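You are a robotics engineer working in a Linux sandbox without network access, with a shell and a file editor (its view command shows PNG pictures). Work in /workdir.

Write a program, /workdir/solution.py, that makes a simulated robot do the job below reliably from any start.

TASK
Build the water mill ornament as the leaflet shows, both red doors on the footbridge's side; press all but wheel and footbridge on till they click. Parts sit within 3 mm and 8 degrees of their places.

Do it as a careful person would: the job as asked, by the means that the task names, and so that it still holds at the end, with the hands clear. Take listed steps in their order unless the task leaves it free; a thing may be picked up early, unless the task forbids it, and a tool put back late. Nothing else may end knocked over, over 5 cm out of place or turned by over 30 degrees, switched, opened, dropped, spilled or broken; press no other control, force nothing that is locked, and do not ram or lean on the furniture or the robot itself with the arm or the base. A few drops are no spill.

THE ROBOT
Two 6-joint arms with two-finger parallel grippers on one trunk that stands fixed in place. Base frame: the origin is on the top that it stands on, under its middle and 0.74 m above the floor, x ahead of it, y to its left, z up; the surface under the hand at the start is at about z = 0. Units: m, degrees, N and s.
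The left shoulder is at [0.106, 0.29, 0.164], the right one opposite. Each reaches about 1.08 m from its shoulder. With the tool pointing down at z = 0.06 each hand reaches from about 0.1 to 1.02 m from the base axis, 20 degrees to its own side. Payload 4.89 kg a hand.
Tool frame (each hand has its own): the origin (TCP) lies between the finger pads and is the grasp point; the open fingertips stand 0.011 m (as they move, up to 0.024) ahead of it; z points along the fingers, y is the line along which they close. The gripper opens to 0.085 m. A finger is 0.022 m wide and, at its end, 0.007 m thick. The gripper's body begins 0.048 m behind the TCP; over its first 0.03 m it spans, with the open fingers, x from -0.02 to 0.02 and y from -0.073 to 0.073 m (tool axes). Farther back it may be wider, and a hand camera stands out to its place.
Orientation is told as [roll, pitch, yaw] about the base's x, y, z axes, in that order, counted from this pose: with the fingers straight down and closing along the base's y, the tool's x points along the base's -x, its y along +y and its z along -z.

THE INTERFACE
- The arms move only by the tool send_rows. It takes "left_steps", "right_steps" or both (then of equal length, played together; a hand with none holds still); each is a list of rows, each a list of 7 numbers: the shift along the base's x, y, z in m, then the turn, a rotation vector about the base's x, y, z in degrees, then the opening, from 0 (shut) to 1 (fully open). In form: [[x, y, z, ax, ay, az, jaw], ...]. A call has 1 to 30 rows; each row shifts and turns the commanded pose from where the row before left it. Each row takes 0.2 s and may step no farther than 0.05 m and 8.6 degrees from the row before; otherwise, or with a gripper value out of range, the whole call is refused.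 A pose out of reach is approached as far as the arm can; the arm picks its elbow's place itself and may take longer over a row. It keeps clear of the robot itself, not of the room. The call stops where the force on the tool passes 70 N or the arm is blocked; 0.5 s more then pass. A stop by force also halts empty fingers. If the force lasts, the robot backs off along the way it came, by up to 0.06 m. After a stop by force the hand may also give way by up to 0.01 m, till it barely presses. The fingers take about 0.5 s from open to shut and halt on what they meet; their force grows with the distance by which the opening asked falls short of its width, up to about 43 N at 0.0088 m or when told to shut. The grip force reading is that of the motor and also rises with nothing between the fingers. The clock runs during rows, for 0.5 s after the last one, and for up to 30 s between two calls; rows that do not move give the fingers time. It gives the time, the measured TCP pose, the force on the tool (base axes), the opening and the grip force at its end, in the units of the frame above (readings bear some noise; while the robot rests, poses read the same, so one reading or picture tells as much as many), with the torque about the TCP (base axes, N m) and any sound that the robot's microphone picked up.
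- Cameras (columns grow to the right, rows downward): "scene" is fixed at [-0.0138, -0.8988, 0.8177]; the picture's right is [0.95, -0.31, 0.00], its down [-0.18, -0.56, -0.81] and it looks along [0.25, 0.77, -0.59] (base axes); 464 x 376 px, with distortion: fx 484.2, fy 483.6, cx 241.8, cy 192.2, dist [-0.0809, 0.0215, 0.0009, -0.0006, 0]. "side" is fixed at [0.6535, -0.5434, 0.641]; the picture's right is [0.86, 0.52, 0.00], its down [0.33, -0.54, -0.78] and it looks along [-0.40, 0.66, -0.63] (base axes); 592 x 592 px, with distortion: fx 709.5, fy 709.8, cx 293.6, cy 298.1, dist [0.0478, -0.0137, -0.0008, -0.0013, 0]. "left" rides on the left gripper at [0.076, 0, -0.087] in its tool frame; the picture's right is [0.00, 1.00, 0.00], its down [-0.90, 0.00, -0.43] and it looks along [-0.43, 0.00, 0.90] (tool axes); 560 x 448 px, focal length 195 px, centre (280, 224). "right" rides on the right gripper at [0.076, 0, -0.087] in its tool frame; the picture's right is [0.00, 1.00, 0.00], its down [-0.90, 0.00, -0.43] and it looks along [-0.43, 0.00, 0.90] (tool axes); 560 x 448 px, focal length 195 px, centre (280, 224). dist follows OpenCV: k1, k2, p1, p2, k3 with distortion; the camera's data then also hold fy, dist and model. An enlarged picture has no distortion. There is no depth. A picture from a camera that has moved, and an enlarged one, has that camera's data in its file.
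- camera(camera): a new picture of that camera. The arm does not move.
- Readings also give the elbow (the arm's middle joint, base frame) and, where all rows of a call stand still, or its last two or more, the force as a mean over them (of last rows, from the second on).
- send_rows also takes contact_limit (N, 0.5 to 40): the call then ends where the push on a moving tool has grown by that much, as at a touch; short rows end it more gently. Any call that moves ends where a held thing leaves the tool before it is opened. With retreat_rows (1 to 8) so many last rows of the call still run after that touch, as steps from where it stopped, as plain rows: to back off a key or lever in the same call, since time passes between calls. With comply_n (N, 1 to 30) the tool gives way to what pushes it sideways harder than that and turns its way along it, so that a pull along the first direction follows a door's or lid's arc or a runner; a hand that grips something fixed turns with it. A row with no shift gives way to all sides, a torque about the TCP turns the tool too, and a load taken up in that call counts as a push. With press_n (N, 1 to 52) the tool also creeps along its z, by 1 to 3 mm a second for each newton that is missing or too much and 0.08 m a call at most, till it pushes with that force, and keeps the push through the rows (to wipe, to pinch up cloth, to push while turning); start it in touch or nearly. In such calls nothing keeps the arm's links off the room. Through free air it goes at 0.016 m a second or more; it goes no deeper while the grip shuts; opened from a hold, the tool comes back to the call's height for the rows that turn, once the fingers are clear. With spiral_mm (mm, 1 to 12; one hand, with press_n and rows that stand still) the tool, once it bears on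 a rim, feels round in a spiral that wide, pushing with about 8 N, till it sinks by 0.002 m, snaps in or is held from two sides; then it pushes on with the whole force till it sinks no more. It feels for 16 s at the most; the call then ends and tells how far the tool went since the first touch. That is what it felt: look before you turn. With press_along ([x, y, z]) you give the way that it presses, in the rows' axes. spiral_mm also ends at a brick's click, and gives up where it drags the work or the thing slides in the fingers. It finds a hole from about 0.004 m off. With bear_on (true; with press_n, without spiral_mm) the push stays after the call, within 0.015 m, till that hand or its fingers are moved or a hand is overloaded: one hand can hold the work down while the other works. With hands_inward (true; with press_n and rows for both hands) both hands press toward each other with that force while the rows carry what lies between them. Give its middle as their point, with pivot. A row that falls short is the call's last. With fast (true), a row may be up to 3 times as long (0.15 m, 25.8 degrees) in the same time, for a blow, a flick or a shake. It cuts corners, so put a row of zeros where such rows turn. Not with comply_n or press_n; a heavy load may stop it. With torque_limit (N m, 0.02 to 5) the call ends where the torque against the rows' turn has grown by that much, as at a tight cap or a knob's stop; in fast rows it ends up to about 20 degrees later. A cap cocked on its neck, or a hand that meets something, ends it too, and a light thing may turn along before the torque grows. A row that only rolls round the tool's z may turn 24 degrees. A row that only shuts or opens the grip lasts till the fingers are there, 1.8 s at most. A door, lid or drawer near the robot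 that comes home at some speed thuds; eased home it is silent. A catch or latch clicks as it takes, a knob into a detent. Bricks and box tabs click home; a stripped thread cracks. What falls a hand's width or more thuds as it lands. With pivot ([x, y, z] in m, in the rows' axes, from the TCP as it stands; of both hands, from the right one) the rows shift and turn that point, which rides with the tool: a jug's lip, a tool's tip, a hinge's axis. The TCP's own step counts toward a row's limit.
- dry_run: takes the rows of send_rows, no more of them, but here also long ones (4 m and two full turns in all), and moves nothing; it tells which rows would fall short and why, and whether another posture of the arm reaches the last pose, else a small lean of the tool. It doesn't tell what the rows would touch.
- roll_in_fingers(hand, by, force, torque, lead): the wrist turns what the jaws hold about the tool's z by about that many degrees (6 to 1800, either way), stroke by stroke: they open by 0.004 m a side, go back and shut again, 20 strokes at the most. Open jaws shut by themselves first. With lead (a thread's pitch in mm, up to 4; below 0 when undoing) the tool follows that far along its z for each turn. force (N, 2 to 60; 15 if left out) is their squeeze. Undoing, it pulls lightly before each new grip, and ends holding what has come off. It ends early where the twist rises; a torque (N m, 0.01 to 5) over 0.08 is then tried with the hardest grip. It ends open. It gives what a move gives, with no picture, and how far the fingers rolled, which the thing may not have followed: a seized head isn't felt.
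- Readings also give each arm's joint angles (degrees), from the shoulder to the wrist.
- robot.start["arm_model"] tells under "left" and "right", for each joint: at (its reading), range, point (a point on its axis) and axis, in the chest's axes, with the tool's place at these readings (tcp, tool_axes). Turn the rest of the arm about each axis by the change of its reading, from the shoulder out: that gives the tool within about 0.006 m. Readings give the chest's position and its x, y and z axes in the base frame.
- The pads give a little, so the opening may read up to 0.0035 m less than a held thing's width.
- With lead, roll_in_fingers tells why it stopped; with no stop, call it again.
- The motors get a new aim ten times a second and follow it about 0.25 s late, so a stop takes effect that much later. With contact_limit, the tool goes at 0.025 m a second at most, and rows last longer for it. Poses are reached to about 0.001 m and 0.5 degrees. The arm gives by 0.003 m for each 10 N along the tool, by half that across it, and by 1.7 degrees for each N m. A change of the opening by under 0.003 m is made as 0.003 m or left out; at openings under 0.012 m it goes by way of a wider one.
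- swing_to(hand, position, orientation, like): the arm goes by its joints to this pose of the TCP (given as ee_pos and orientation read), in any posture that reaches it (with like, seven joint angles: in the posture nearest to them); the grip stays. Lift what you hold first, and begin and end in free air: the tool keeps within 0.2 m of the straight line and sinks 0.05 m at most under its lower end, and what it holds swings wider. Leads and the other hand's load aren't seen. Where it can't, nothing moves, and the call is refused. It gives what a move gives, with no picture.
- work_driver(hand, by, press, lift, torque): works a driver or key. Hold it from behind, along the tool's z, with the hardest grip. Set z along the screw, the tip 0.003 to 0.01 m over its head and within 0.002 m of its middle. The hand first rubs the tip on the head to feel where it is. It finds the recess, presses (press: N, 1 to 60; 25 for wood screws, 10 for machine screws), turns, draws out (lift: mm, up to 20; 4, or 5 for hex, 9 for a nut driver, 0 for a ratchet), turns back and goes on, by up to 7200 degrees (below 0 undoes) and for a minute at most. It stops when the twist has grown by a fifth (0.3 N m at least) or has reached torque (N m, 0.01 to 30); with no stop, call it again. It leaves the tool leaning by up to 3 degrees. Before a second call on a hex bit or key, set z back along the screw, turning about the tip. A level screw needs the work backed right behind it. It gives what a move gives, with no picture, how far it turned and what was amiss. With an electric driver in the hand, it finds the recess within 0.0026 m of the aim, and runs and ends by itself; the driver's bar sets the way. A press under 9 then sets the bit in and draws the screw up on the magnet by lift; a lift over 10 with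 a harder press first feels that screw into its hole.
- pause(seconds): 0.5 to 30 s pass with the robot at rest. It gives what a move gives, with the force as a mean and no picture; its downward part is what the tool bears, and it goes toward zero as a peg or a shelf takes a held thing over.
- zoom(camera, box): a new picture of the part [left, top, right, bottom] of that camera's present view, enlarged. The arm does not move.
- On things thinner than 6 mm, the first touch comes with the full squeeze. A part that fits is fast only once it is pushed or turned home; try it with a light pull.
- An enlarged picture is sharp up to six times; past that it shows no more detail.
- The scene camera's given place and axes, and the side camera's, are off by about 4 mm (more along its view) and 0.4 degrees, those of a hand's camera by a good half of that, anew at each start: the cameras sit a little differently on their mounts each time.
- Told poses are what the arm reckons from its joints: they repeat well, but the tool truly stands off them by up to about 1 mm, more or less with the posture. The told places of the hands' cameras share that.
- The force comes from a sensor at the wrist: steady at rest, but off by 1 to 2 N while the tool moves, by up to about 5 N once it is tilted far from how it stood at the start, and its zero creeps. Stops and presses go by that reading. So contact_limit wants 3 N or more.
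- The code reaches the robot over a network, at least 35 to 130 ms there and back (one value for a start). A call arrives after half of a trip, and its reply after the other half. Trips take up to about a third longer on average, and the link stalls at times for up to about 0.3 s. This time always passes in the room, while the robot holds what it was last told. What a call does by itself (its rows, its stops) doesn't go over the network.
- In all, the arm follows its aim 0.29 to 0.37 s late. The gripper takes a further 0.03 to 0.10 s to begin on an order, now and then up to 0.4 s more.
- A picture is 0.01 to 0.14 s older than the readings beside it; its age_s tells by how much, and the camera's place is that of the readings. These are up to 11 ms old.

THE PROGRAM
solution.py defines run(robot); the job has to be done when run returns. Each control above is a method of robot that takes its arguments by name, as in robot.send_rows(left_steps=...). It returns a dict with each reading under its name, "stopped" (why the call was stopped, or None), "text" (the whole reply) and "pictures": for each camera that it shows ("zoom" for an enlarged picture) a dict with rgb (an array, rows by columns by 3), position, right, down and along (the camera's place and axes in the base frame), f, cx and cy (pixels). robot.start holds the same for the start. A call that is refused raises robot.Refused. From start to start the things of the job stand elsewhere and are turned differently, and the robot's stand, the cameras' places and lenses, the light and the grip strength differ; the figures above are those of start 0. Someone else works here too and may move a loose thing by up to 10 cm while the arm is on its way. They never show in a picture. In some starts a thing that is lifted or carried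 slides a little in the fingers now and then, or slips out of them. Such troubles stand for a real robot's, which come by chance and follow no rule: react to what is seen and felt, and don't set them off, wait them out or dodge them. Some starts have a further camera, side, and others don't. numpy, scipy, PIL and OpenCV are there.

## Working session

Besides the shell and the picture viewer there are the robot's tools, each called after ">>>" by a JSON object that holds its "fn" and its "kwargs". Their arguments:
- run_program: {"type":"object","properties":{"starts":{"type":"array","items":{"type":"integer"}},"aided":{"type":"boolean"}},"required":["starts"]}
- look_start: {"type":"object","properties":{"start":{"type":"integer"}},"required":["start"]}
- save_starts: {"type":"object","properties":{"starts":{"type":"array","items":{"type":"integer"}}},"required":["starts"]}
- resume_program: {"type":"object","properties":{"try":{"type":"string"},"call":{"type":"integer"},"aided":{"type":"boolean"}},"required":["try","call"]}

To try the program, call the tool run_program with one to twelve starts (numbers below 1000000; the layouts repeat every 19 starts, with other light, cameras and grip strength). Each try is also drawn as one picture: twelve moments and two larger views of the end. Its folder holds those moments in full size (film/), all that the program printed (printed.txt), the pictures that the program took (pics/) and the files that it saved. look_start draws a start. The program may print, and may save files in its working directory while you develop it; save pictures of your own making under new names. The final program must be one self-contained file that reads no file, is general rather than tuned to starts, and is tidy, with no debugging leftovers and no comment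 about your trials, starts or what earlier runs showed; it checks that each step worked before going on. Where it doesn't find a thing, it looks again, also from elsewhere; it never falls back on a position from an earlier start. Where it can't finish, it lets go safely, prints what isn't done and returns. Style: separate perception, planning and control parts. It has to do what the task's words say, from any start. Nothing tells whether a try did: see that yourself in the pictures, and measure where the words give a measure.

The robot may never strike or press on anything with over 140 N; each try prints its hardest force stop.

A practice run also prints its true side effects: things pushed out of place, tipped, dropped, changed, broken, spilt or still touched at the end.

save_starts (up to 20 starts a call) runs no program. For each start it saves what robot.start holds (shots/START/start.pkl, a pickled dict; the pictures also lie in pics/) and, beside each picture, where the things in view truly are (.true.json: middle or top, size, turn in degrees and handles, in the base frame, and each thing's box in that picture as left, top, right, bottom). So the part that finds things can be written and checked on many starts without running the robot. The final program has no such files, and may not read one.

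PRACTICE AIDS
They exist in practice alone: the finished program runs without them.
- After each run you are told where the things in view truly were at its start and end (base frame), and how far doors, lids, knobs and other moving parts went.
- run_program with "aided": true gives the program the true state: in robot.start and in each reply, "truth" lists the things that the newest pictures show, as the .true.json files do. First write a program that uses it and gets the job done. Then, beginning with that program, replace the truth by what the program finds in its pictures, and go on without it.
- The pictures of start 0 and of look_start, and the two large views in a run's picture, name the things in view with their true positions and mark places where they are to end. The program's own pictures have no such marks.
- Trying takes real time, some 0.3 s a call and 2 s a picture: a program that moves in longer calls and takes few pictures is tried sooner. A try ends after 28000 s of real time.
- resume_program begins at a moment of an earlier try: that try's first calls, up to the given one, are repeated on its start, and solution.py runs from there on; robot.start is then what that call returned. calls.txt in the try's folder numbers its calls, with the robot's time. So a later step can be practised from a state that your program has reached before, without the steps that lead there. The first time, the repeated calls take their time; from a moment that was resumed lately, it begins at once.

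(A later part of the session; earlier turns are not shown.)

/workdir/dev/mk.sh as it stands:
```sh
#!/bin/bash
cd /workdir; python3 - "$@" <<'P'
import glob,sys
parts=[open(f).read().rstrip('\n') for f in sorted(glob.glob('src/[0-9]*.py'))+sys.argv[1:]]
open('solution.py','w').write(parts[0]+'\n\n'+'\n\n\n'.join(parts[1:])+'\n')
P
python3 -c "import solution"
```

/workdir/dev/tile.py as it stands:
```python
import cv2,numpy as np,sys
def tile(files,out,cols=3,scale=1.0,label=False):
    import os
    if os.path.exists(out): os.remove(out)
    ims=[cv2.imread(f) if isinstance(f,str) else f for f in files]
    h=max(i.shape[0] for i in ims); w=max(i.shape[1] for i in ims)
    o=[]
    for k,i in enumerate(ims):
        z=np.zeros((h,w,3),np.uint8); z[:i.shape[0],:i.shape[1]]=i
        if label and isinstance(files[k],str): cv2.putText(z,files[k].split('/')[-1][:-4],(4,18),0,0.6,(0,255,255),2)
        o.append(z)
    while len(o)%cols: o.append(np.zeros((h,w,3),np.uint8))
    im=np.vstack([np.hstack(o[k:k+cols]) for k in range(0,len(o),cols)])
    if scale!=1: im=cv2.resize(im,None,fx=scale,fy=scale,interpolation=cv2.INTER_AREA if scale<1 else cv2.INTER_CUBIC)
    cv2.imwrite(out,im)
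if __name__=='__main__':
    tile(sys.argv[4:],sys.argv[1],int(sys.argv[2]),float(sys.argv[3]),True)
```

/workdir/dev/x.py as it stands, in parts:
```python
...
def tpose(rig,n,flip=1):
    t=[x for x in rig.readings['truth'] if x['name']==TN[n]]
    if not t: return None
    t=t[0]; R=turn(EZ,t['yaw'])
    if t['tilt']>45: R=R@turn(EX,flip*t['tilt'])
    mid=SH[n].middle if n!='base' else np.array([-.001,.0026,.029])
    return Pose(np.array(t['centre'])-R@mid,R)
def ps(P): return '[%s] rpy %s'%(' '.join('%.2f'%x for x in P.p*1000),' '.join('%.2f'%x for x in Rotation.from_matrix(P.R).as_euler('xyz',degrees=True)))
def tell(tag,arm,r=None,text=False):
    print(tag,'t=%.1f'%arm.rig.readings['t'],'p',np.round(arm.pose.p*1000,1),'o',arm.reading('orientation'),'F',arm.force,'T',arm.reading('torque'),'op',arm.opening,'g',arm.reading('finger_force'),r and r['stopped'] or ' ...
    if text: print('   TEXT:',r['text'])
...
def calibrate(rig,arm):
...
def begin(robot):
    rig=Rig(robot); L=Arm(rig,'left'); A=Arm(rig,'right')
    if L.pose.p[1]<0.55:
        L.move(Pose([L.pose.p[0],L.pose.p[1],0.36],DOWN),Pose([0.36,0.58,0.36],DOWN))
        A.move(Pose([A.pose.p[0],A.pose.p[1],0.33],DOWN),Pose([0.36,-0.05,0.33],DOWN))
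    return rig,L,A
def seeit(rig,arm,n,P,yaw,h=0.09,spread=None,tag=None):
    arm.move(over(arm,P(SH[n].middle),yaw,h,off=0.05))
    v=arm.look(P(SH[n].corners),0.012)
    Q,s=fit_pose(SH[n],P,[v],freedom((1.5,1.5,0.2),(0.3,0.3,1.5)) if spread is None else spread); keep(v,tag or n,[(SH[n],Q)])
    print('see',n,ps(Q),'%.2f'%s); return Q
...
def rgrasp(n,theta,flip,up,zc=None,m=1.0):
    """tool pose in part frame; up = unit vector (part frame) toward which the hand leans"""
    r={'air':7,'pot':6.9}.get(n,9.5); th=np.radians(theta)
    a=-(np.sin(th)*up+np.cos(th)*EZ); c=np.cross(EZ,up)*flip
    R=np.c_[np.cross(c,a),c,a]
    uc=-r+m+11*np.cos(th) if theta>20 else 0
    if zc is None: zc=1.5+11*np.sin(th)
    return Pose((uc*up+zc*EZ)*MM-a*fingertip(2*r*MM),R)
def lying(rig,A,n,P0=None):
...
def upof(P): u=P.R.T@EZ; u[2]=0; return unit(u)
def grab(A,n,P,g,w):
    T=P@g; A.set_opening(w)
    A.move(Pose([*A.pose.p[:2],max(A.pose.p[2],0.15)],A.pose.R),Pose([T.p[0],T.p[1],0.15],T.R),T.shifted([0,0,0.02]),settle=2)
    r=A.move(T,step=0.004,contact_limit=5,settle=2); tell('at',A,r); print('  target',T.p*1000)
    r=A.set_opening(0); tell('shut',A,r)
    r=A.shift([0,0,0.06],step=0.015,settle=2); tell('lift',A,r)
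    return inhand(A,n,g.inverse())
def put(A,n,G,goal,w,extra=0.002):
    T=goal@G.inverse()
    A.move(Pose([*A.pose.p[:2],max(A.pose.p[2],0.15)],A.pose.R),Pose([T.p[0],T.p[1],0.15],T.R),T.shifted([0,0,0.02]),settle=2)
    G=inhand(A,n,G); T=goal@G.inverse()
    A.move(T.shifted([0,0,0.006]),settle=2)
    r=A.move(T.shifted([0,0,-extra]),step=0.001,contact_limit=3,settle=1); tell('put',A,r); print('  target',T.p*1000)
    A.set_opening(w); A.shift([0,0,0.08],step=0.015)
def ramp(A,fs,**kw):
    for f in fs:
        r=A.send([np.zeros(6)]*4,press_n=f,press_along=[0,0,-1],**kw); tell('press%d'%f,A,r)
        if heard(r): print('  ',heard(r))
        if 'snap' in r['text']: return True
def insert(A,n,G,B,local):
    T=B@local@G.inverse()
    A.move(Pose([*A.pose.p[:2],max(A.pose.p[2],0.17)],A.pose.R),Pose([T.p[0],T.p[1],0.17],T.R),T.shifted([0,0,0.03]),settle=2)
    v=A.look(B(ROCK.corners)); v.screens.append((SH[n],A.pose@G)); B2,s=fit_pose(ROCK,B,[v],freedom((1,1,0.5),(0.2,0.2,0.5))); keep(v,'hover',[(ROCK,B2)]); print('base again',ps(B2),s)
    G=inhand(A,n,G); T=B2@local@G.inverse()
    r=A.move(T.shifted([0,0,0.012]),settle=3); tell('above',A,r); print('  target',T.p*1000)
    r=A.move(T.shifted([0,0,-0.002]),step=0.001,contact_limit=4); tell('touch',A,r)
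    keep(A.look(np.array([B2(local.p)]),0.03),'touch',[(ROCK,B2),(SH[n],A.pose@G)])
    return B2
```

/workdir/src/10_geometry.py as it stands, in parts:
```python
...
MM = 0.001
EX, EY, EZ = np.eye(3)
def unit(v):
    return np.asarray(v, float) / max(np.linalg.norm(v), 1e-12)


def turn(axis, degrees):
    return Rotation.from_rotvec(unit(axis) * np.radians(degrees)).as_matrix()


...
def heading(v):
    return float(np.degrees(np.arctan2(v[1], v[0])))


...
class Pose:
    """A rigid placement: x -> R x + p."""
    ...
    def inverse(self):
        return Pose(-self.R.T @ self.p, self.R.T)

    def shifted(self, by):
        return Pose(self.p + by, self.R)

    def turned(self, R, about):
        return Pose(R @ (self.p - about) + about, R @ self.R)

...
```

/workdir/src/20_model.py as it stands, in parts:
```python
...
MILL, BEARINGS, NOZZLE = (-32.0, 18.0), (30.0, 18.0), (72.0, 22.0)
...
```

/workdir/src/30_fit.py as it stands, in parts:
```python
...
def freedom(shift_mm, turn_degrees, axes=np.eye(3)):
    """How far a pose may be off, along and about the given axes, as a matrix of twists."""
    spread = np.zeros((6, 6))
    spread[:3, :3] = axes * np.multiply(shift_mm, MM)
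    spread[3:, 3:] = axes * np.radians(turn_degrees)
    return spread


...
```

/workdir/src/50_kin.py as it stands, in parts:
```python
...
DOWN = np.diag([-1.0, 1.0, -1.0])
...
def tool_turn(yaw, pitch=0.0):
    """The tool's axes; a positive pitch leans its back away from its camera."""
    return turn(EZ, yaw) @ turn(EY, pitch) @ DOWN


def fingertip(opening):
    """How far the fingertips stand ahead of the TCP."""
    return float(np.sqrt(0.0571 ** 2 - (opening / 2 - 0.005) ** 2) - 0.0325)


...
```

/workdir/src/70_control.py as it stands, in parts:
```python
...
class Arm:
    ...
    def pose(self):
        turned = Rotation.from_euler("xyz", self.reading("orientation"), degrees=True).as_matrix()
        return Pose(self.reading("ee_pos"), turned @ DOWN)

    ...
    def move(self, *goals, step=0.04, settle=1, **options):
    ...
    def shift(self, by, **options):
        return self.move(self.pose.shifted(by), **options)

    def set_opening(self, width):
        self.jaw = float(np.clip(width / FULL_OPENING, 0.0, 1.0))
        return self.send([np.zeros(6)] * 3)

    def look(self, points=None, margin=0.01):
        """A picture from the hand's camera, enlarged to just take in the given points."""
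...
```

```bash
cd /workdir; sed -n '15,62p' runs/008_start18/printed.txt | cut -c1-170; python3 dev/tile.py view/a.png 4 0.85 runs/008_start18/v00[5-9]*.jpg runs/008_start18/v01*.jpg runs/008_start18/v020*.jpg
```

```text
put t=48.7 p [319.8 -90.5  34.3] o [-0.7, -1.1, 89.9] F [-0.6 -0.5  0. ] T [0.04, -0.07, 0.01] op 0.0136 g 37.9 stopped in row 9 (right hand): the force on the tool chang
  target [319.7974 -90.8531  34.3221]
see air [321.58 -79.37 15.87] rpy -90.36 -0.99 -179.92 0.46
at t=65.3 p [ 321.7 -105.7   34.8] o [0.0, -45.4, 90.1] F [-0.2 -3.7 -1.3] T [0.4, -0.05, 0.05] op 0.0244 g 0.1 
  target [ 321.6176 -106.1355   34.847 ]
shut t=66.8 p [ 321.7 -105.7   34.8] o [0.0, -45.4, 90.1] F [-0.1 -3.6 -1.5] T [0.41, -0.05, 0.06] op 0.014 g 37.8 
lift t=68.7 p [ 321.6 -105.9   94.6] o [0.0, -45.4, 90.0] F [-0.1 -3.9 -2.6] T [0.55, -0.05, 0.05] op 0.014 g 38.2 
inhand air [-5.30 0.00 32.38] rpy 135.00 0.70 90.70 -> [-5.17 -0.29 31.96] rpy 134.34 -0.05 91.47 0.44
base again [222.09 -2.29 9.85] rpy 0.60 -0.04 -89.89 0.5869266984433779
inhand air [-5.17 -0.29 31.96] rpy 134.34 -0.05 91.47 -> [-4.58 -0.25 31.36] rpy 134.79 0.13 91.46 0.56
above t=75.4 p [243.7 -56.1  67.8] o [0.1, 45.3, 90.1] F [ 0.6 -1.7  7.6] T [-0.23, -0.15, -0.15] op 0.014 g 37.9 
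  target [243.8606 -55.1949  53.4691]
touch t=76.6 p [243.7 -56.2  67.8] o [0.0, 45.3, 90.0] F [ 1.  -0.4  1.7] T [-0.28, -0.07, -0.13] op 0.014 g 38.1 stopped in row 3 (right hand): the force on the tool cha
press5 t=78.2 p [243.7 -56.2  67.8] o [-0.1, 45.2, 90.0] F [ 0.6 -1.4  5.2] T [-0.21, -0.09, -0.15] op 0.014 g 37.5 
press8 t=79.8 p [243.7 -56.1  67.7] o [-0.1, 45.2, 89.9] F [ 0.6 -1.6  5.6] T [-0.22, -0.1, -0.14] op 0.014 g 37.8 
press12 t=81.2 p [243.6 -56.1  67.7] o [-0.3, 45.1, 89.8] F [-0.3 -2.8 12.6] T [-0.1, -0.17, -0.14] op 0.014 g 37.4 
press16 t=82.8 p [243.6 -56.   67.6] o [-0.4, 45.0, 89.8] F [-0.3 -3.9 16. ] T [-0.08, -0.19, -0.18] op 0.014 g 37.8 
press20 t=84.3 p [243.6 -55.9  67.5] o [-0.5, 44.9, 89.7] F [-1.  -5.  19.8] T [-0.02, -0.24, -0.16] op 0.014 g 37.5 
press25 t=85.8 p [243.7 -55.9  67.5] o [-0.6, 44.8, 89.6] F [-1.3 -6.1 23.6] T [0.03, -0.28, -0.16] op 0.014 g 37.7 
press30 t=87.3 p [243.7 -55.7  67.4] o [-0.8, 44.6, 89.5] F [-2.3 -8.2 31. ] T [0.17, -0.35, -0.18] op 0.014 g 37.6 
press35 t=88.8 p [243.7 -55.4  67. ] o [-0.9, 44.6, 89.4] F [-2.6 -8.3 33.6] T [0.17, -0.37, -0.17] op 0.014 g 37.8 
see air [246.98 -70.15 28.13] rpy -3.69 4.77 178.09 0.18
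rel [67.92 24.94 17.97] rpy -3.71 4.16 -92.03
green [(0.6, 1), (0.11, -1)]
lying [318.50 12.10 19.65] rpy 97.09 -0.56 90.88 [ 0.9922  0.0164 -0.1234]
up [0.0098 1.     0.    ]
at t=115.4 p [326.1  12.5  34.8] o [-0.7, 0.7, -179.1] F [-0.4 -0.6 -0.1] T [0.08, -0.06, 0.02] op 0.034 g 0.2 
  target [325.9876  12.0681  34.4918]
shut t=116.9 p [326.   12.5  34.8] o [-0.7, 1.2, -179.1] F [-0.7 -0.5 -0.1] T [0.08, -0.12, 0.01] op 0.0184 g 38.2 
lift t=118.8 p [326.   12.3  94.6] o [-0.3, 0.9, -179.1] F [-0.1 -0.3 -0.6] T [0.03, -0.01, -0.01] op 0.0184 g 37.7 
inhand green [-7.73 0.00 14.72] rpy -82.00 0.00 -90.00 -> [-7.92 0.04 15.41] rpy -82.78 0.85 -89.22 0.49
inhand green [-7.92 0.04 15.41] rpy -82.78 0.85 -89.22 -> [-7.92 0.01 15.43] rpy -82.86 1.53 -89.32 0.47
put t=127.6 p [335.1  22.7  35.9] o [1.0, 0.0, 90.6] F [-0.3  0.1 -0.3] T [0.03, -0.03, -0.02] op 0.0184 g 37.8 stopped in row 9 (right hand): the force on the tool chang
  target [335.3599  22.0944  35.0786]
see green [333.45 30.24 20.19] rpy 97.63 -0.42 0.47 0.64
at t=144.3 p [333.8   2.8  34.9] o [-1.0, -45.9, 91.5] F [-0.2 -4.6 -1.4] T [0.48, -0.04, 0.04] op 0.03 g 0.1 
  target [333.578    2.9293  34.2084]
shut t=145.8 p [333.8   2.9  35. ] o [-1.1, -45.4, 91.5] F [ 0.  -4.3 -1.6] T [0.53, -0.03, 0.09] op 0.0188 g 37.6 
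lift t=147.7 p [333.4   3.   94.5] o [-1.1, -45.4, 91.5] F [ 0.1 -3.6 -2.9] T [0.53, -0.04, 0.08] op 0.0188 g 37.8 
inhand green [-9.08 0.00 29.32] rpy -128.00 0.00 -90.00 -> [-9.98 0.07 31.73] rpy -127.65 -2.10 -88.05 0.38
inhand green [-9.98 0.07 31.73] rpy -127.65 -2.10 -88.05 -> [-11.02 0.00 32.96] rpy -127.92 -1.55 -87.80 0.51
put t=157.0 p [334.3  49.3  36.3] o [1.2, 52.2, 93.6] F [ 0.8  4.7 -1. ] T [-0.45, 0.01, -0.2] op 0.0188 g 37.8 
  target [334.5322  49.2347  37.942 ]
see green [331.13 29.49 8.75] rpy 0.53 -0.17 -2.56 0.08
at t=170.6 p [331.6  28.9  46.5] o [0.5, -0.2, -2.7] F [-0.6  0.1  0. ] T [-0.01, -0.06, 0.0] op 0.0344 g 0.1 stopped in row 4 (right hand): the force on the tool changed
  target [331.036   29.2438  36.1715]
shut t=172.1 p [331.4  28.9  46.5] o [0.5, -0.2, -2.7] F [-0.4 -0.5  0.3] T [0.08, -0.07, 0.0] op 0.0 g 30.9 
lift t=174.0 p [331.1  29.4 106.9] o [0.5, -0.2, -2.7] F [-0.1 -0.9 -1.5] T [0.13, -0.03, -0.01] op 0.0 g 30.6 
```

View /workdir/view/a.png

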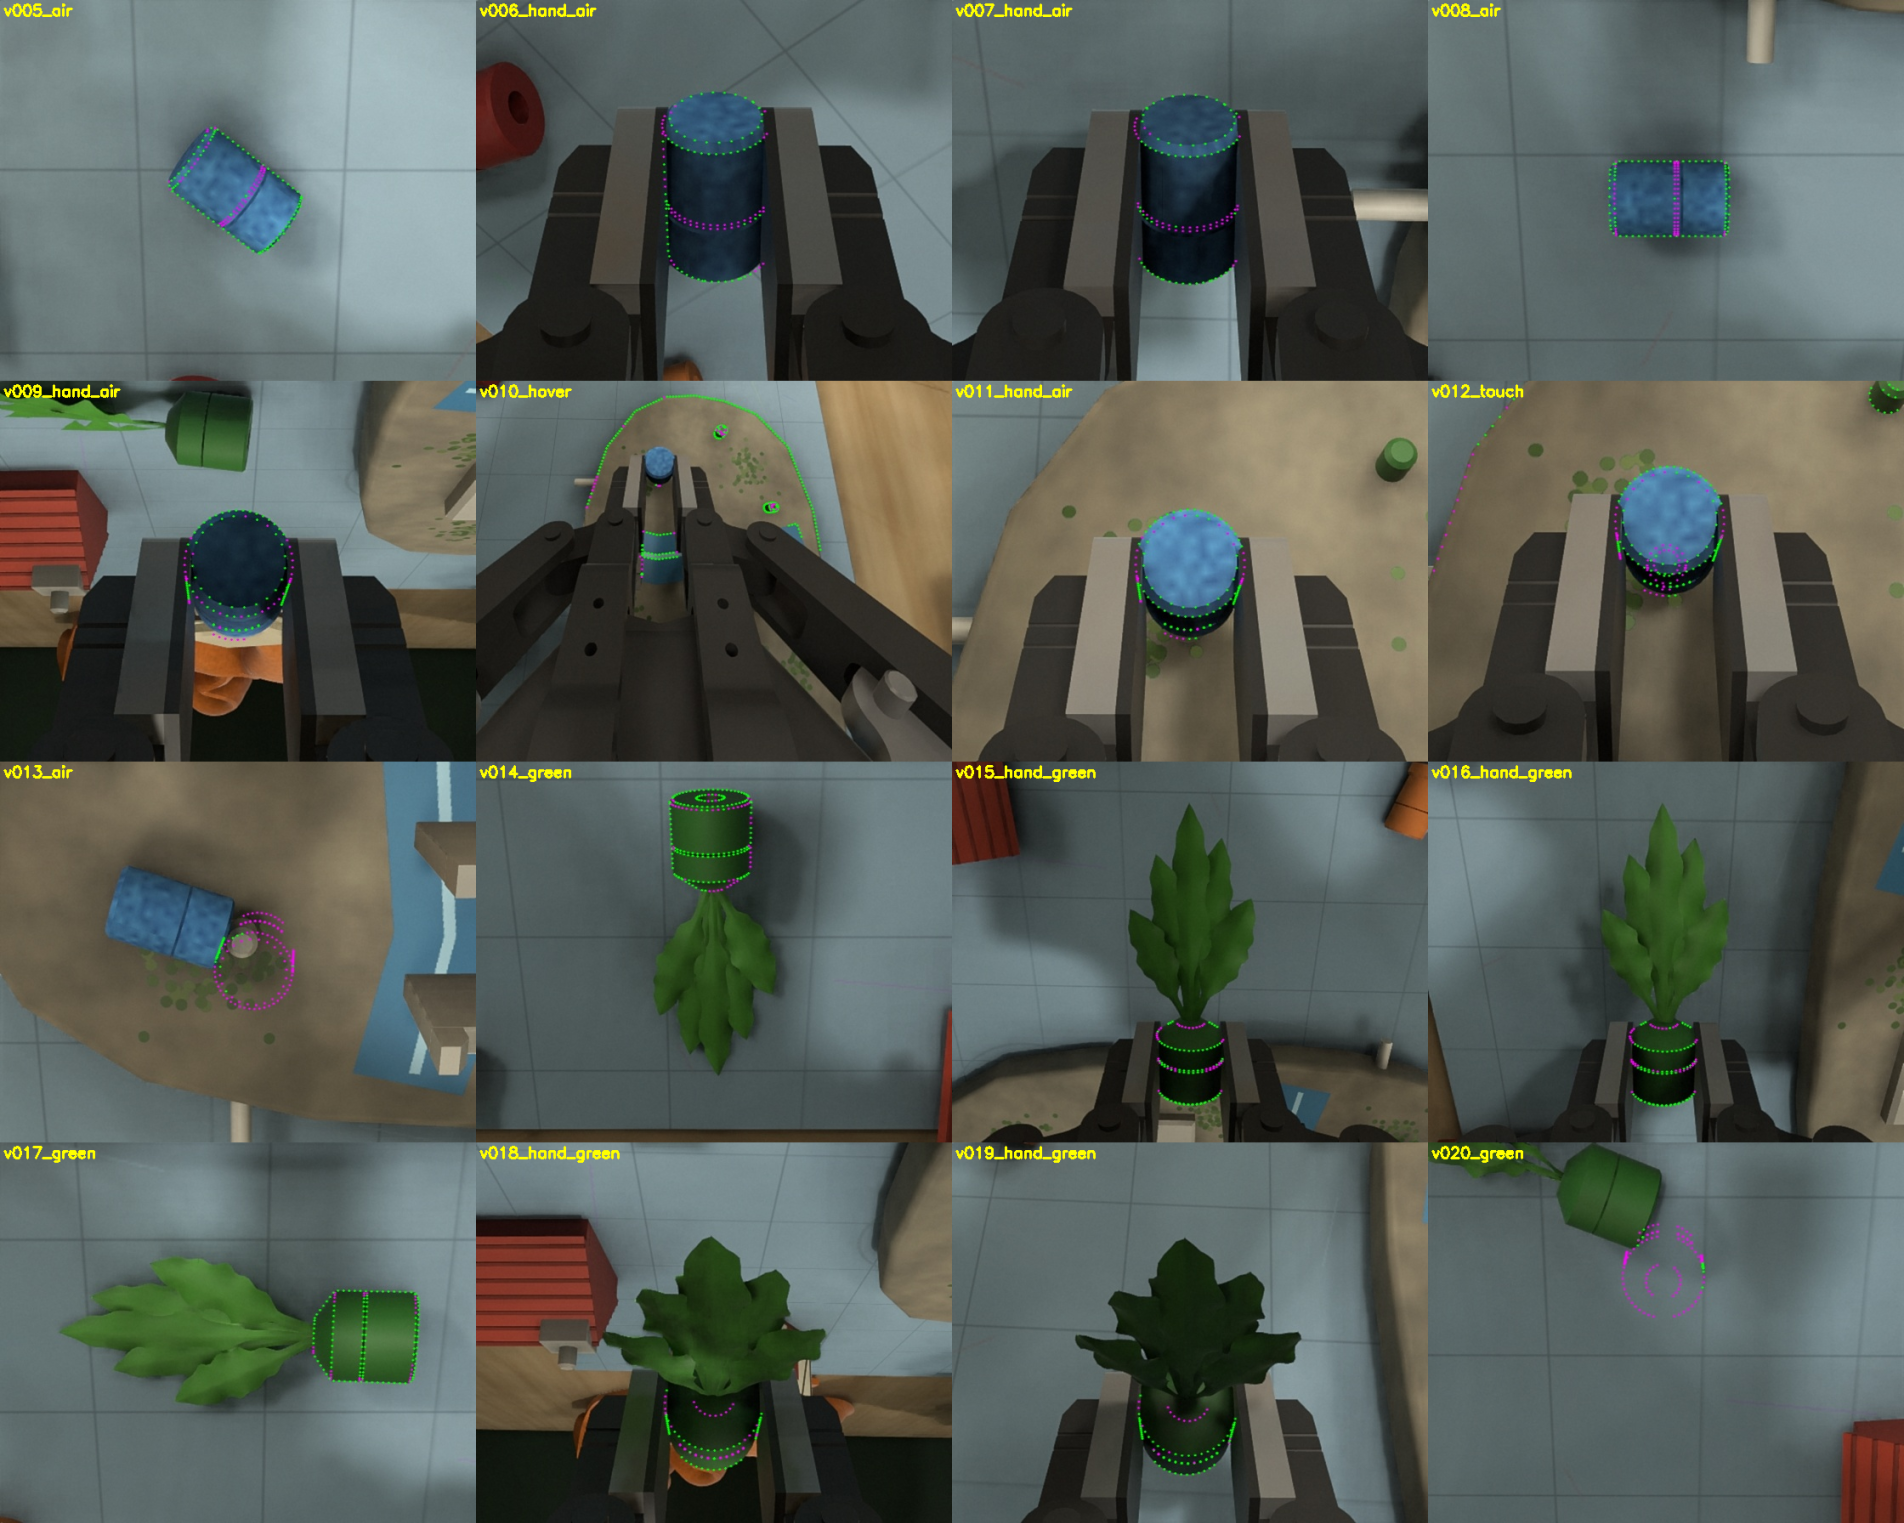

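```bash
cd /workdir; cat >> dev/x.py <<'P'
def gpose(tip,a,c,w):
    a=unit(a); c=np.array(c,float); return Pose(np.array(tip)*MM-a*fingertip(w*MM),np.c_[np.cross(c,a),c,a])
def back(A,d=0.04,up=0.08):
    T=A.pose; T1=T.shifted(-T.R[:,2]*d); A.move(T1,T1.shifted([0,0,up]),step=0.02)
def toppress(A,top,yaw,fs=(10,20,25,30,35,40,45,50),w=0.0):
    T=Pose(top+[0,0,fingertip(w)],tool_turn(yaw)); A.set_opening(w)
    A.move(Pose([*A.pose.p[:2],max(A.pose.p[2],0.2)],A.pose.R),Pose([T.p[0],T.p[1],0.2],T.R),T.shifted([0,0,0.008]),settle=2)
    r=A.move(T.shifted([0,0,-0.003]),step=0.002,contact_limit=4); tell('toptouch',A,r); print('  seat',T.p*1000)
    ramp(A,fs,comply_n=3); A.shift([0,0,0.06])
P
cat > dev/e3.py <<'P'
def stage(rig,A,n,spot,az,top):
    A.set_opening(0.08); A.move(Pose([0.3,-0.05,0.24],DOWN)); A.look()
    P=lying(rig,A,n); up=upof(P); plant=n in('green','red')
    if plant: up=np.array([0,np.sign(up[1]),0.])
    g=rgrasp(n,98 if plant else 90,1,up,zc=9 if plant else 11,m=2.5 if plant else 1)
    G=grab(A,n,P,g,0.032)
    goal=P.turned(turn(EZ,az-heading(P.R[:,2])),P.p); goal.p[:2]=spot
    put(A,n,G,goal,0.028)
    P=seeit(rig,A,n,goal,0)
    if not plant: up=upof(P)
    gs=[rgrasp(n,45,f,up) for f in (1,-1)]; g=max(gs,key=lambda g:(P@g).R[2,0])
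    return grab(A,n,P,g,0.028),up
def run(robot):
    rig,L,A=begin(robot)
    B=calibrate(rig,A)
    G,up=stage(rig,A,'air',[0.325,-0.07],-60,1)
    local=Pose([NOZZLE[0]*MM,NOZZLE[1]*MM,0.018],turn(EZ,80-heading(up)))
    B=insert(A,'air',G,B,local)
    ok=ramp(A,(5,8,12,16,20,25,30),comply_n=3)
    A.set_opening(0.022); back(A)
    P=seeit(rig,A,'air',B@local,0,spread=freedom(1.5,2)); print('rel',ps(B.inverse()@P))
    if not ok: toppress(A,(B@local)([0,0,0.022]),0)
    # wheel
    A.set_opening(0.08); A.move(Pose([0.25,-0.15,0.24],DOWN)); A.look()
    P=seeit(rig,A,'wheel',tpose(rig,'wheel'),0,h=0.1)
    G=grab(A,'wheel',P,gpose((0,0,10),-EZ,EY,18),0.034)
    local=Pose([0.030,0.018,0.0518]); B=insert(A,'wheel',G,B,local)
    A.set_opening(0.028); back(A)
    P=seeit(rig,A,'wheel',B@local,0,h=0.1,spread=freedom(1.5,2)); print('rel',ps(B.inverse()@P))
    for n,z,tip,c,w,top in (('stone',18,18,EY,50,45),('timber',58,12,EY,50,39),('roof',92,4,EX,52,34)):
        A.set_opening(0.085); A.move(Pose([0.3,0.15,0.28],DOWN)); A.look(); P=tpose(rig,n)
        P=seeit(rig,A,n,P,0)
        G=grab(A,n,P,gpose((0,0,tip),-EZ,-c,w),0.064)
        local=Pose([MILL[0]*MM,MILL[1]*MM,z*MM]); A.shift([0,0,0.1]); B=insert(A,n,G,B,local)
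        A.set_opening(0.060); back(A)
        toppress(A,(B@local)([0.004*(n=='roof'),0,top*MM]),0)
        P=seeit(rig,A,n,B@local,0,h=0.11,spread=freedom(1.0,1)); print('rel',ps(B.inverse()@P)); A.shift([0,0,0.1])
P
sed -i 's/max(A.pose.p\[2\],0.17)\],A.pose.R),Pose(\[T.p\[0\],T.p\[1\],0.17\],T.R)/max(A.pose.p[2],0.21)],A.pose.R),Pose([T.p[0],T.p[1],0.21],T.R)/' dev/x.py
bash dev/mk.sh dev/x.py dev/e3.py
```

```text
(no output)
```

>>> {"fn": "run_program", "kwargs": {"starts": [18], "aided": true}}

```text
start 18: the program ran to its end; ended at 319 s after 189 calls; force stops 0; side effects: none; picture: runs/009_start18/film.png
truly, at the start (base frame, m): ornament rock base middle [0.22, -0.001, 0.038], turned -90.0 degrees; mill wheel middle [0.2, -0.2, 0.047], turned -90.0 degrees; footbridge middle [0.312, -0.216, 0.019], turned 2.0 degrees; air stone middle [0.317, -0.141, 0.016], turned 142.0 degrees; stone mill storey middle [0.164, 0.229, 0.032], turned -59.0 degrees; timbered mill storey middle [0.317, 0.204, 0.029], turned -62.0 degrees; mill roof middle [0.397, 0.109, 0.03], turned 3.0 degrees; chimney pot middle [0.393, -0.066, 0.016], turned -113.0 degrees; green plastic plant middle [0.357, 0.013, 0.015], turned 92.0 degrees; red plastic plant middle [0.398, -0.155, 0.015], turned 79.0 degrees; water mill leaflet middle [0.548, 0.013, 0.133], turned -91.0 degrees
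truly, at the end (base frame, m): ornament rock base middle [0.221, -0.001, 0.038], turned -90.0 degrees; mill wheel middle [0.24, -0.031, 0.061], turned -90.0 degrees; footbridge middle [0.312, -0.216, 0.019], turned 2.0 degrees; air stone middle [0.231, -0.09, 0.034], turned -89.0 degrees; stone mill storey middle [0.164, 0.229, 0.032], turned -58.0 degrees; timbered mill storey middle [0.24, 0.031, 0.047], turned -90.0 degrees; mill roof middle [0.24, 0.031, 0.082], turned -90.0 degrees; chimney pot middle [0.393, -0.065, 0.016], turned -113.0 degrees; green plastic plant middle [0.357, 0.013, 0.015], turned 92.0 degrees; red plastic plant middle [0.398, -0.155, 0.015], turned 79.0 degrees; blue project board middle [0.27, 0.0, 0.005], turned -90.0 degrees; orange towel middle [0.339, 0.469, 0.022], its own corners [[0.429, 0.48, 0.003], [0.346, 0.569, 0.003], [0.255, 0.58, 0.022], [0.258, 0.341, 0.005]], 30% lying open; water mill leaflet middle [0.548, 0.013, 0.133], turned -91.0 degrees; wooden wheel rest middle [0.2, -0.2, 0.031], turned -90.0 degrees
.04, -0.04, 0.0] op 0.0 g 30.6 
press20 t=257.1 p [240.8  29.7  90. ] o [0.1, 0.1, 0.1] F [-0.6 -0.8 -0.4] T [0.1, -0.09, 0.02] op 0.0 g 30.3 
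press25 t=258.6 p [240.8  29.7  89.7] o [0.4, -0.1, 0.1] F [-2.  -3.1 22.4] T [0.06, -0.03, -0.01] op 0.0 g 27.6 
press30 t=260.1 p [240.8  29.7  89.6] o [0.6, -0.1, 0.1] F [-0.9 -0.8 29.1] T [0.1, -0.07, 0.02] op 0.0 g 27.9 
press35 t=261.6 p [240.8  29.7  89.6] o [0.6, -0.2, 0.1] F [-1.8 -2.4 36.8] T [0.08, -0.01, -0.02] op 0.0 g 27.7 
press40 t=263.1 p [240.8  29.7  89.6] o [0.6, -0.2, 0.1] F [-2.3 -3.  39.5] T [0.08, 0.0, -0.01] op 0.0 g 28.1 
press45 t=264.6 p [240.8  29.7  89.6] o [0.7, -0.2, 0.1] F [-3.1 -4.3 44.7] T [0.07, 0.0, -0.01] op 0.0 g 28.0 
press50 t=266.1 p [240.8  29.8  89.5] o [0.5, -0.2, 0.1] F [-1.7 -1.5 48.5] T [0.09, -0.03, 0.0] op 0.0 g 28.3 
see timber [240.11 29.79 67.42] rpy -0.62 -0.05 -90.13 0.18
rel [-32.01 17.80 58.09] rpy -0.81 -0.01 -0.09
see roof [396.94 108.74 8.97] rpy -0.11 -0.38 3.40 0.48
at t=284.9 p [396.4 108.5  33.8] o [-0.3, 0.0, 93.7] F [-0.5 -0.8  0. ] T [0.12, -0.1, 0.02] op 0.0636 g 0.0 
  target [396.7742 108.7833  33.5701]
shut t=286.4 p [396.2 108.4  33.9] o [-0.3, 0.0, 93.7] F [-1.  -1.5  0.4] T [0.1, -0.16, 0.0] op 0.052 g 37.0 
lift t=288.3 p [396.6 108.3  94.1] o [-0.4, 0.4, 93.7] F [-1.3 -1.2 -1.8] T [0.16, -0.2, -0.01] op 0.052 g 37.2 
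inhand roof [0.00 0.00 24.60] rpy 180.00 0.00 -90.00 -> [0.54 0.02 25.87] rpy 178.04 0.05 -89.65 0.61
base again [222.69 -2.24 8.74] rpy -0.18 -0.02 -90.06 0.28816737817534027
inhand roof [0.54 0.02 25.87] rpy 178.04 0.05 -89.65 -> [0.50 -0.01 25.80] rpy 178.28 0.11 -89.63 0.57
above t=296.2 p [240.7  29.8 138.8] o [0.2, -1.7, 0.2] F [-1.  -0.3 -0.6] T [0.04, -0.15, -0.01] op 0.052 g 37.1 
  target [240.8205  29.7492 126.4766]
touch t=300.1 p [240.6  29.8 123.6] o [0.2, -1.7, 0.2] F [-0.6 -0.3 -0.3] T [0.04, -0.1, 0.0] op 0.052 g 37.6 
toptouch t=309.6 p [240.3  25.5 156. ] o [-0.1, 0.3, 0.2] F [-0.6  0.1 -0.9] T [-0.02, -0.1, 0.01] op 0.0 g 30.3 
  seat [241.1191  25.7878 159.0549]
press10 t=311.1 p [241.1  25.1 141.1] o [-0.1, 0.2, 0.2] F [-0.7 -0.1 -0.4] T [0.0, -0.12, 0.0] op 0.0 g 31.1 
press20 t=312.6 p [241.3  25.5 119.9] o [0.0, 0.2, 0.2] F [-1.  -1.9  7. ] T [0.13, -0.07, 0.0] op 0.0 g 27.8 
press25 t=314.1 p [241.   25.3 118.7] o [0.1, 0.1, 0.2] F [-3.  -4.6 23.7] T [0.06, 0.02, 0.01] op 0.0 g 28.4 
   ['heard: snap']
see roof [243.38 28.28 99.93] rpy 1.63 -0.36 -89.99 0.19
rel [-30.51 20.37 91.27] rpy 1.81 -0.34 0.07
```

```bash
cd /workdir; sed -n '17,84p' runs/009_start18/printed.txt | cut -c1-150 | sed 's/ T \[[^]]*\]//'; ls runs/009_start18/*.jpg | sed 's/.*\///' | tr '\n' ' '; python3 dev/tile.py view/a.png 4 0.85 runs/009_start18/v009*.jpg runs/009_start18/v01*.jpg runs/009_start18/v020*.jpg
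```

```text
see air [322.49 -69.76 15.84] rpy -90.13 -0.05 -148.26 0.48
at t=67.1 p [336.3 -92.8  34.6] o [-0.2, 44.9, -58.3] F [ 1.1 -2.5 -1.2] op 0.0276 g 0.1 
  target [336.5267 -92.4623  34.9335]
shut t=68.5 p [336.3 -92.8  34.6] o [-0.2, 44.9, -58.3] F [ 1.2 -2.6 -1.4] op 0.014 g 38.1 
lift t=70.5 p [336.6 -93.   95. ] o [-0.2, 44.9, -58.3] F [ 0.6 -3.4 -3. ] op 0.014 g 38.0 
inhand air [5.30 0.00 32.38] rpy 135.00 0.03 -89.97 -> [6.69 -0.60 31.03] rpy 133.41 -0.73 -90.54 0.32
base again [221.28 -2.40 8.58] rpy -0.02 -0.10 -90.26 0.3602450742798477
inhand air [6.69 -0.60 31.03] rpy 133.41 -0.73 -90.54 -> [7.39 -0.74 30.09] rpy 133.76 -2.51 -92.34 0.42
above t=83.1 p [259.3 -78.8  65. ] o [0.0, -46.4, 166.4] F [ 1.2 -1.  -1.6] op 0.014 g 37.5 
  target [258.9724 -79.1044  52.8288]
touch t=85.0 p [259.4 -78.9  61. ] o [0.0, -46.4, 166.4] F [ 2.8 -0.7 -1. ] op 0.014 g 38.0 stopped in row 6 (right hand): the forc
press5 t=86.6 p [259.5 -78.9  60.9] o [0.0, -46.6, 166.4] F [ 1.4 -1.3  6.2] op 0.014 g 37.8 
press8 t=88.1 p [259.6 -78.9  60.9] o [0.0, -46.8, 166.4] F [ 0.8 -1.4  9.8] op 0.014 g 37.8 
press12 t=89.6 p [259.7 -78.9  60.8] o [0.0, -46.9, 166.4] F [ 0.4 -1.4 13.6] op 0.014 g 38.2 
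press16 t=91.1 p [259.9 -78.9  60.8] o [0.0, -47.0, 166.4] F [-0.4 -1.7 17.1] op 0.014 g 37.7 
press20 t=92.6 p [259.5 -78.8  60.5] o [0.0, -47.1, 166.3] F [-1.1 -1.4 17.2] op 0.014 g 38.2 
press25 t=94.1 p [259.5 -78.9  60.3] o [-0.1, -47.4, 166.3] F [ 0.4  1.2 23.9] op 0.014 g 37.9 
press30 t=95.6 p [258.6 -78.5  58.1] o [0.1, -47.4, 166.2] F [-0.3 -1.2 24.9] op 0.0136 g 38.2 
see air [245.23 -78.48 24.67] rpy -1.69 -0.11 79.00 0.11
rel [76.00 24.28 15.96] rpy -1.69 -0.22 169.25
toptouch t=112.7 p [242.5 -74.7  69.9] o [0.3, -0.1, -0.3] F [-0.5 -0.4 -0.5] op 0.0 g 30.5 
  seat [242.9792 -74.4255  73.0776]
press10 t=114.1 p [242.7 -74.2  58.6] o [0.3, -0.1, -0.3] F [-1.9 -1.4  6.6] op 0.0 g 27.9 
press20 t=115.6 p [242.7 -74.2  58.5] o [0.5, -0.3, -0.3] F [-2.1 -0.5 19.5] op 0.0 g 27.6 
press25 t=117.1 p [242.7 -74.2  58.5] o [0.5, -0.3, -0.3] F [-3.  -1.3 25.1] op 0.0 g 27.5 
press30 t=118.6 p [242.6 -74.2  58.5] o [0.6, -0.5, -0.3] F [-0.6 -1.6 27.5] op 0.0 g 27.5 
press35 t=120.2 p [242.6 -74.2  58.5] o [0.6, -0.5, -0.3] F [-1.7 -2.5 33.3] op 0.0 g 28.0 
press40 t=121.7 p [242.6 -74.3  58.4] o [0.8, -0.6, -0.3] F [-2.9 -0.5 38.1] op 0.0 g 27.8 
press45 t=123.2 p [242.5 -74.3  58.4] o [0.8, -0.8, -0.3] F [-2.1 -1.6 46. ] op 0.0 g 27.9 
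press50 t=124.7 p [242.5 -74.3  58.4] o [0.8, -0.8, -0.3] F [-2.9 -2.5 51.8] op 0.0 g 28.5 
see wheel [199.90 -200.52 46.73] rpy 0.13 0.00 -90.03 0.63
at t=139.6 p [ 200.  -200.4   81.1] o [0.2, -0.1, -90.1] F [-0.8 -0.7  0.2] op 0.0344 g 0.0 
  target [ 199.8207 -200.5179   81.191 ]
shut t=141.1 p [ 200.  -200.3   81.3] o [0.2, -0.1, -90.1] F [-0.7 -0.4  0.8] op 0.018 g 37.9 
lift t=143.0 p [ 199.8 -200.5  141. ] o [0.2, -0.1, -90.1] F [ 0.  -0.5 -0.9] op 0.018 g 38.1 
inhand wheel [0.00 0.00 34.46] rpy 180.00 0.00 180.00 -> [-0.17 0.04 35.01] rpy 179.86 -0.41 -179.99 0.49
base again [222.76 -2.74 9.01] rpy 0.09 -0.26 -90.05 0.4995972086672641
inhand wheel [-0.17 0.04 35.01] rpy 179.86 -0.41 -179.99 -> [-0.28 0.00 35.14] rpy 179.83 -0.25 -179.95 0.46
above t=148.4 p [240.4 -31.8 108.4] o [0.1, -0.4, -90.1] F [-0.5 -0.6  0.3] op 0.018 g 37.6 
  target [240.4954 -31.9378  96.1009]
touch t=152.1 p [240.4 -31.5  95.9] o [0.1, -0.4, -90.1] F [-0.7  0.   0.4] op 0.018 g 38.0 stopped in row 15 (right hand): the f
see wheel [240.43 -31.87 60.59] rpy 0.17 2.95 -90.00 0.56
rel [29.34 17.77 51.42] rpy 0.08 3.21 0.05
see stone [164.47 228.88 9.16] rpy 0.42 0.69 -58.52 0.48
at t=169.5 p [234.7 197.1 187.8] o [0.1, 0.1, 3.4] F [ 0.4 -0.4 -0.6] op 0.0636 g 0.0 
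  target [164.4663 228.3302  48.1426]
shut t=171.2 p [234.7 197.1 187.7] o [0.1, 0.1, 3.4] F [ 0.4 -0.3 -0.4] op 0.0 g 28.1 
lift t=173.1 p [234.4 196.6 247.6] o [0.1, 0.1, 3.4] F [ 0.1 -0.2  0. ] op 0.0 g 27.9 
inhand stone [0.00 0.00 38.98] rpy 180.00 0.00 0.00 -> [1.90 -1.12 41.62] rpy -177.13 0.31 1.77 0.10
base again [222.73 -2.35 8.96] rpy 0.30 -0.10 -90.00 0.41139577780074404
inhand stone [1.90 -1.12 41.62] rpy -177.13 0.31 1.77 -> [1.73 -0.72 40.63] rpy -178.52 -0.51 1.21 0.05
above t=181.2 p [240.5  32.   80. ] o [1.5, 0.6, 91.1] F [-0.3 -0.8  0.4] op 0.0 g 27.7 
  target [240.7183  31.8315  67.6132]
touch t=185.1 p [240.3  32.3  64.4] o [1.0, 0.5, 91.6] F [ 0.2 -0.7 -0.8] op 0.0 g 27.8 
toptouch t=197.5 p [240.4  30.   93.2] o [0.1, 0.2, -0.1] F [ 0.2 -0.4 -0.4] op 0.0 g 30.3 
  seat [240.3998  29.7612  96.3765]
press10 t=199.0 p [240.3  30.1  78.9] o [0.1, 0.2, -0.1] F [-0.5 -0.4  0.1] op 0.0 g 30.2 
press20 t=200.5 p [240.5  29.6  56.8] o [0.0, -0.2, -0.1] F [-1.  -1.8  6. ] op 0.0 g 27.9 
press25 t=202.0 p [240.5  29.5  56.7] o [0.3, -0.2, -0.1] F [-1.4 -1.9 23.3] op 0.0 g 28.3 
press30 t=203.7 p [240.6  29.6  56.7] o [0.2, -0.1, -0.1] F [-0.3  0.  27.6] op 0.0 g 27.6 
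press35 t=205.2 p [240.6  29.6  56.7] o [0.2, -0.1, -0.1] F [-1.6 -1.8 35.4] op 0.0 g 27.3 
press40 t=206.7 p [240.6  29.6  56.6] o [0.2, -0.1, -0.1] F [-2.4 -3.  40.7] op 0.0 g 28.0 
press45 t=208.2 p [240.6  29.5  56.6] o [0.4, -0.1, -0.1] F [-0.6 -0.3 44.7] op 0.0 g 28.1 
press50 t=209.7 p [240.6  29.5  56.6] o [0.5, -0.1, -0.1] F [-1.  -1.2 50.1] op 0.0 g 27.6 
see stone [242.40 24.94 24.74] rpy 2.53 -1.59 -90.17 0.11
rel [-27.27 19.75 15.73] rpy 2.23 -1.49 -0.17
see timber [316.81 203.79 8.80] rpy 0.02 0.11 -61.58 0.55
at t=228.5 p [317.1 202.8  41.9] o [0.0, 0.0, 118.7] F [ 0.1 -0.6 -0.1] op 0.0644 g 0.0 
v001_cal.jpg v002_cal.jpg v003_cal.jpg v004_cal.jpg v005_air.jpg v006_hand_air.jpg v007_hand_air.jpg v008_air.jpg v009_hand_air.jpg v010_hover.jpg v011_hand_air.jpg v012_touch.jpg v013_air.jpg v014_wheel.jpg v015_hand_wheel.jpg v016_hover.jpg v017_hand_wheel.jpg v018_touch.jpg v019_wheel.jpg v020_stone.jpg v021_hand_stone.jpg v022_hover.jpg v023_hand_stone.jpg v024_touch.jpg v025_stone.jpg v026_timber.jpg v027_hand_timber.jpg v028_hover.jpg v029_hand_timber.jpg v030_touch.jpg v031_timber.jpg v032_roof.jpg v033_hand_roof.jpg v034_hover.jpg v035_hand_roof.jpg v036_touch.jpg v037_roof.jpg 
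```

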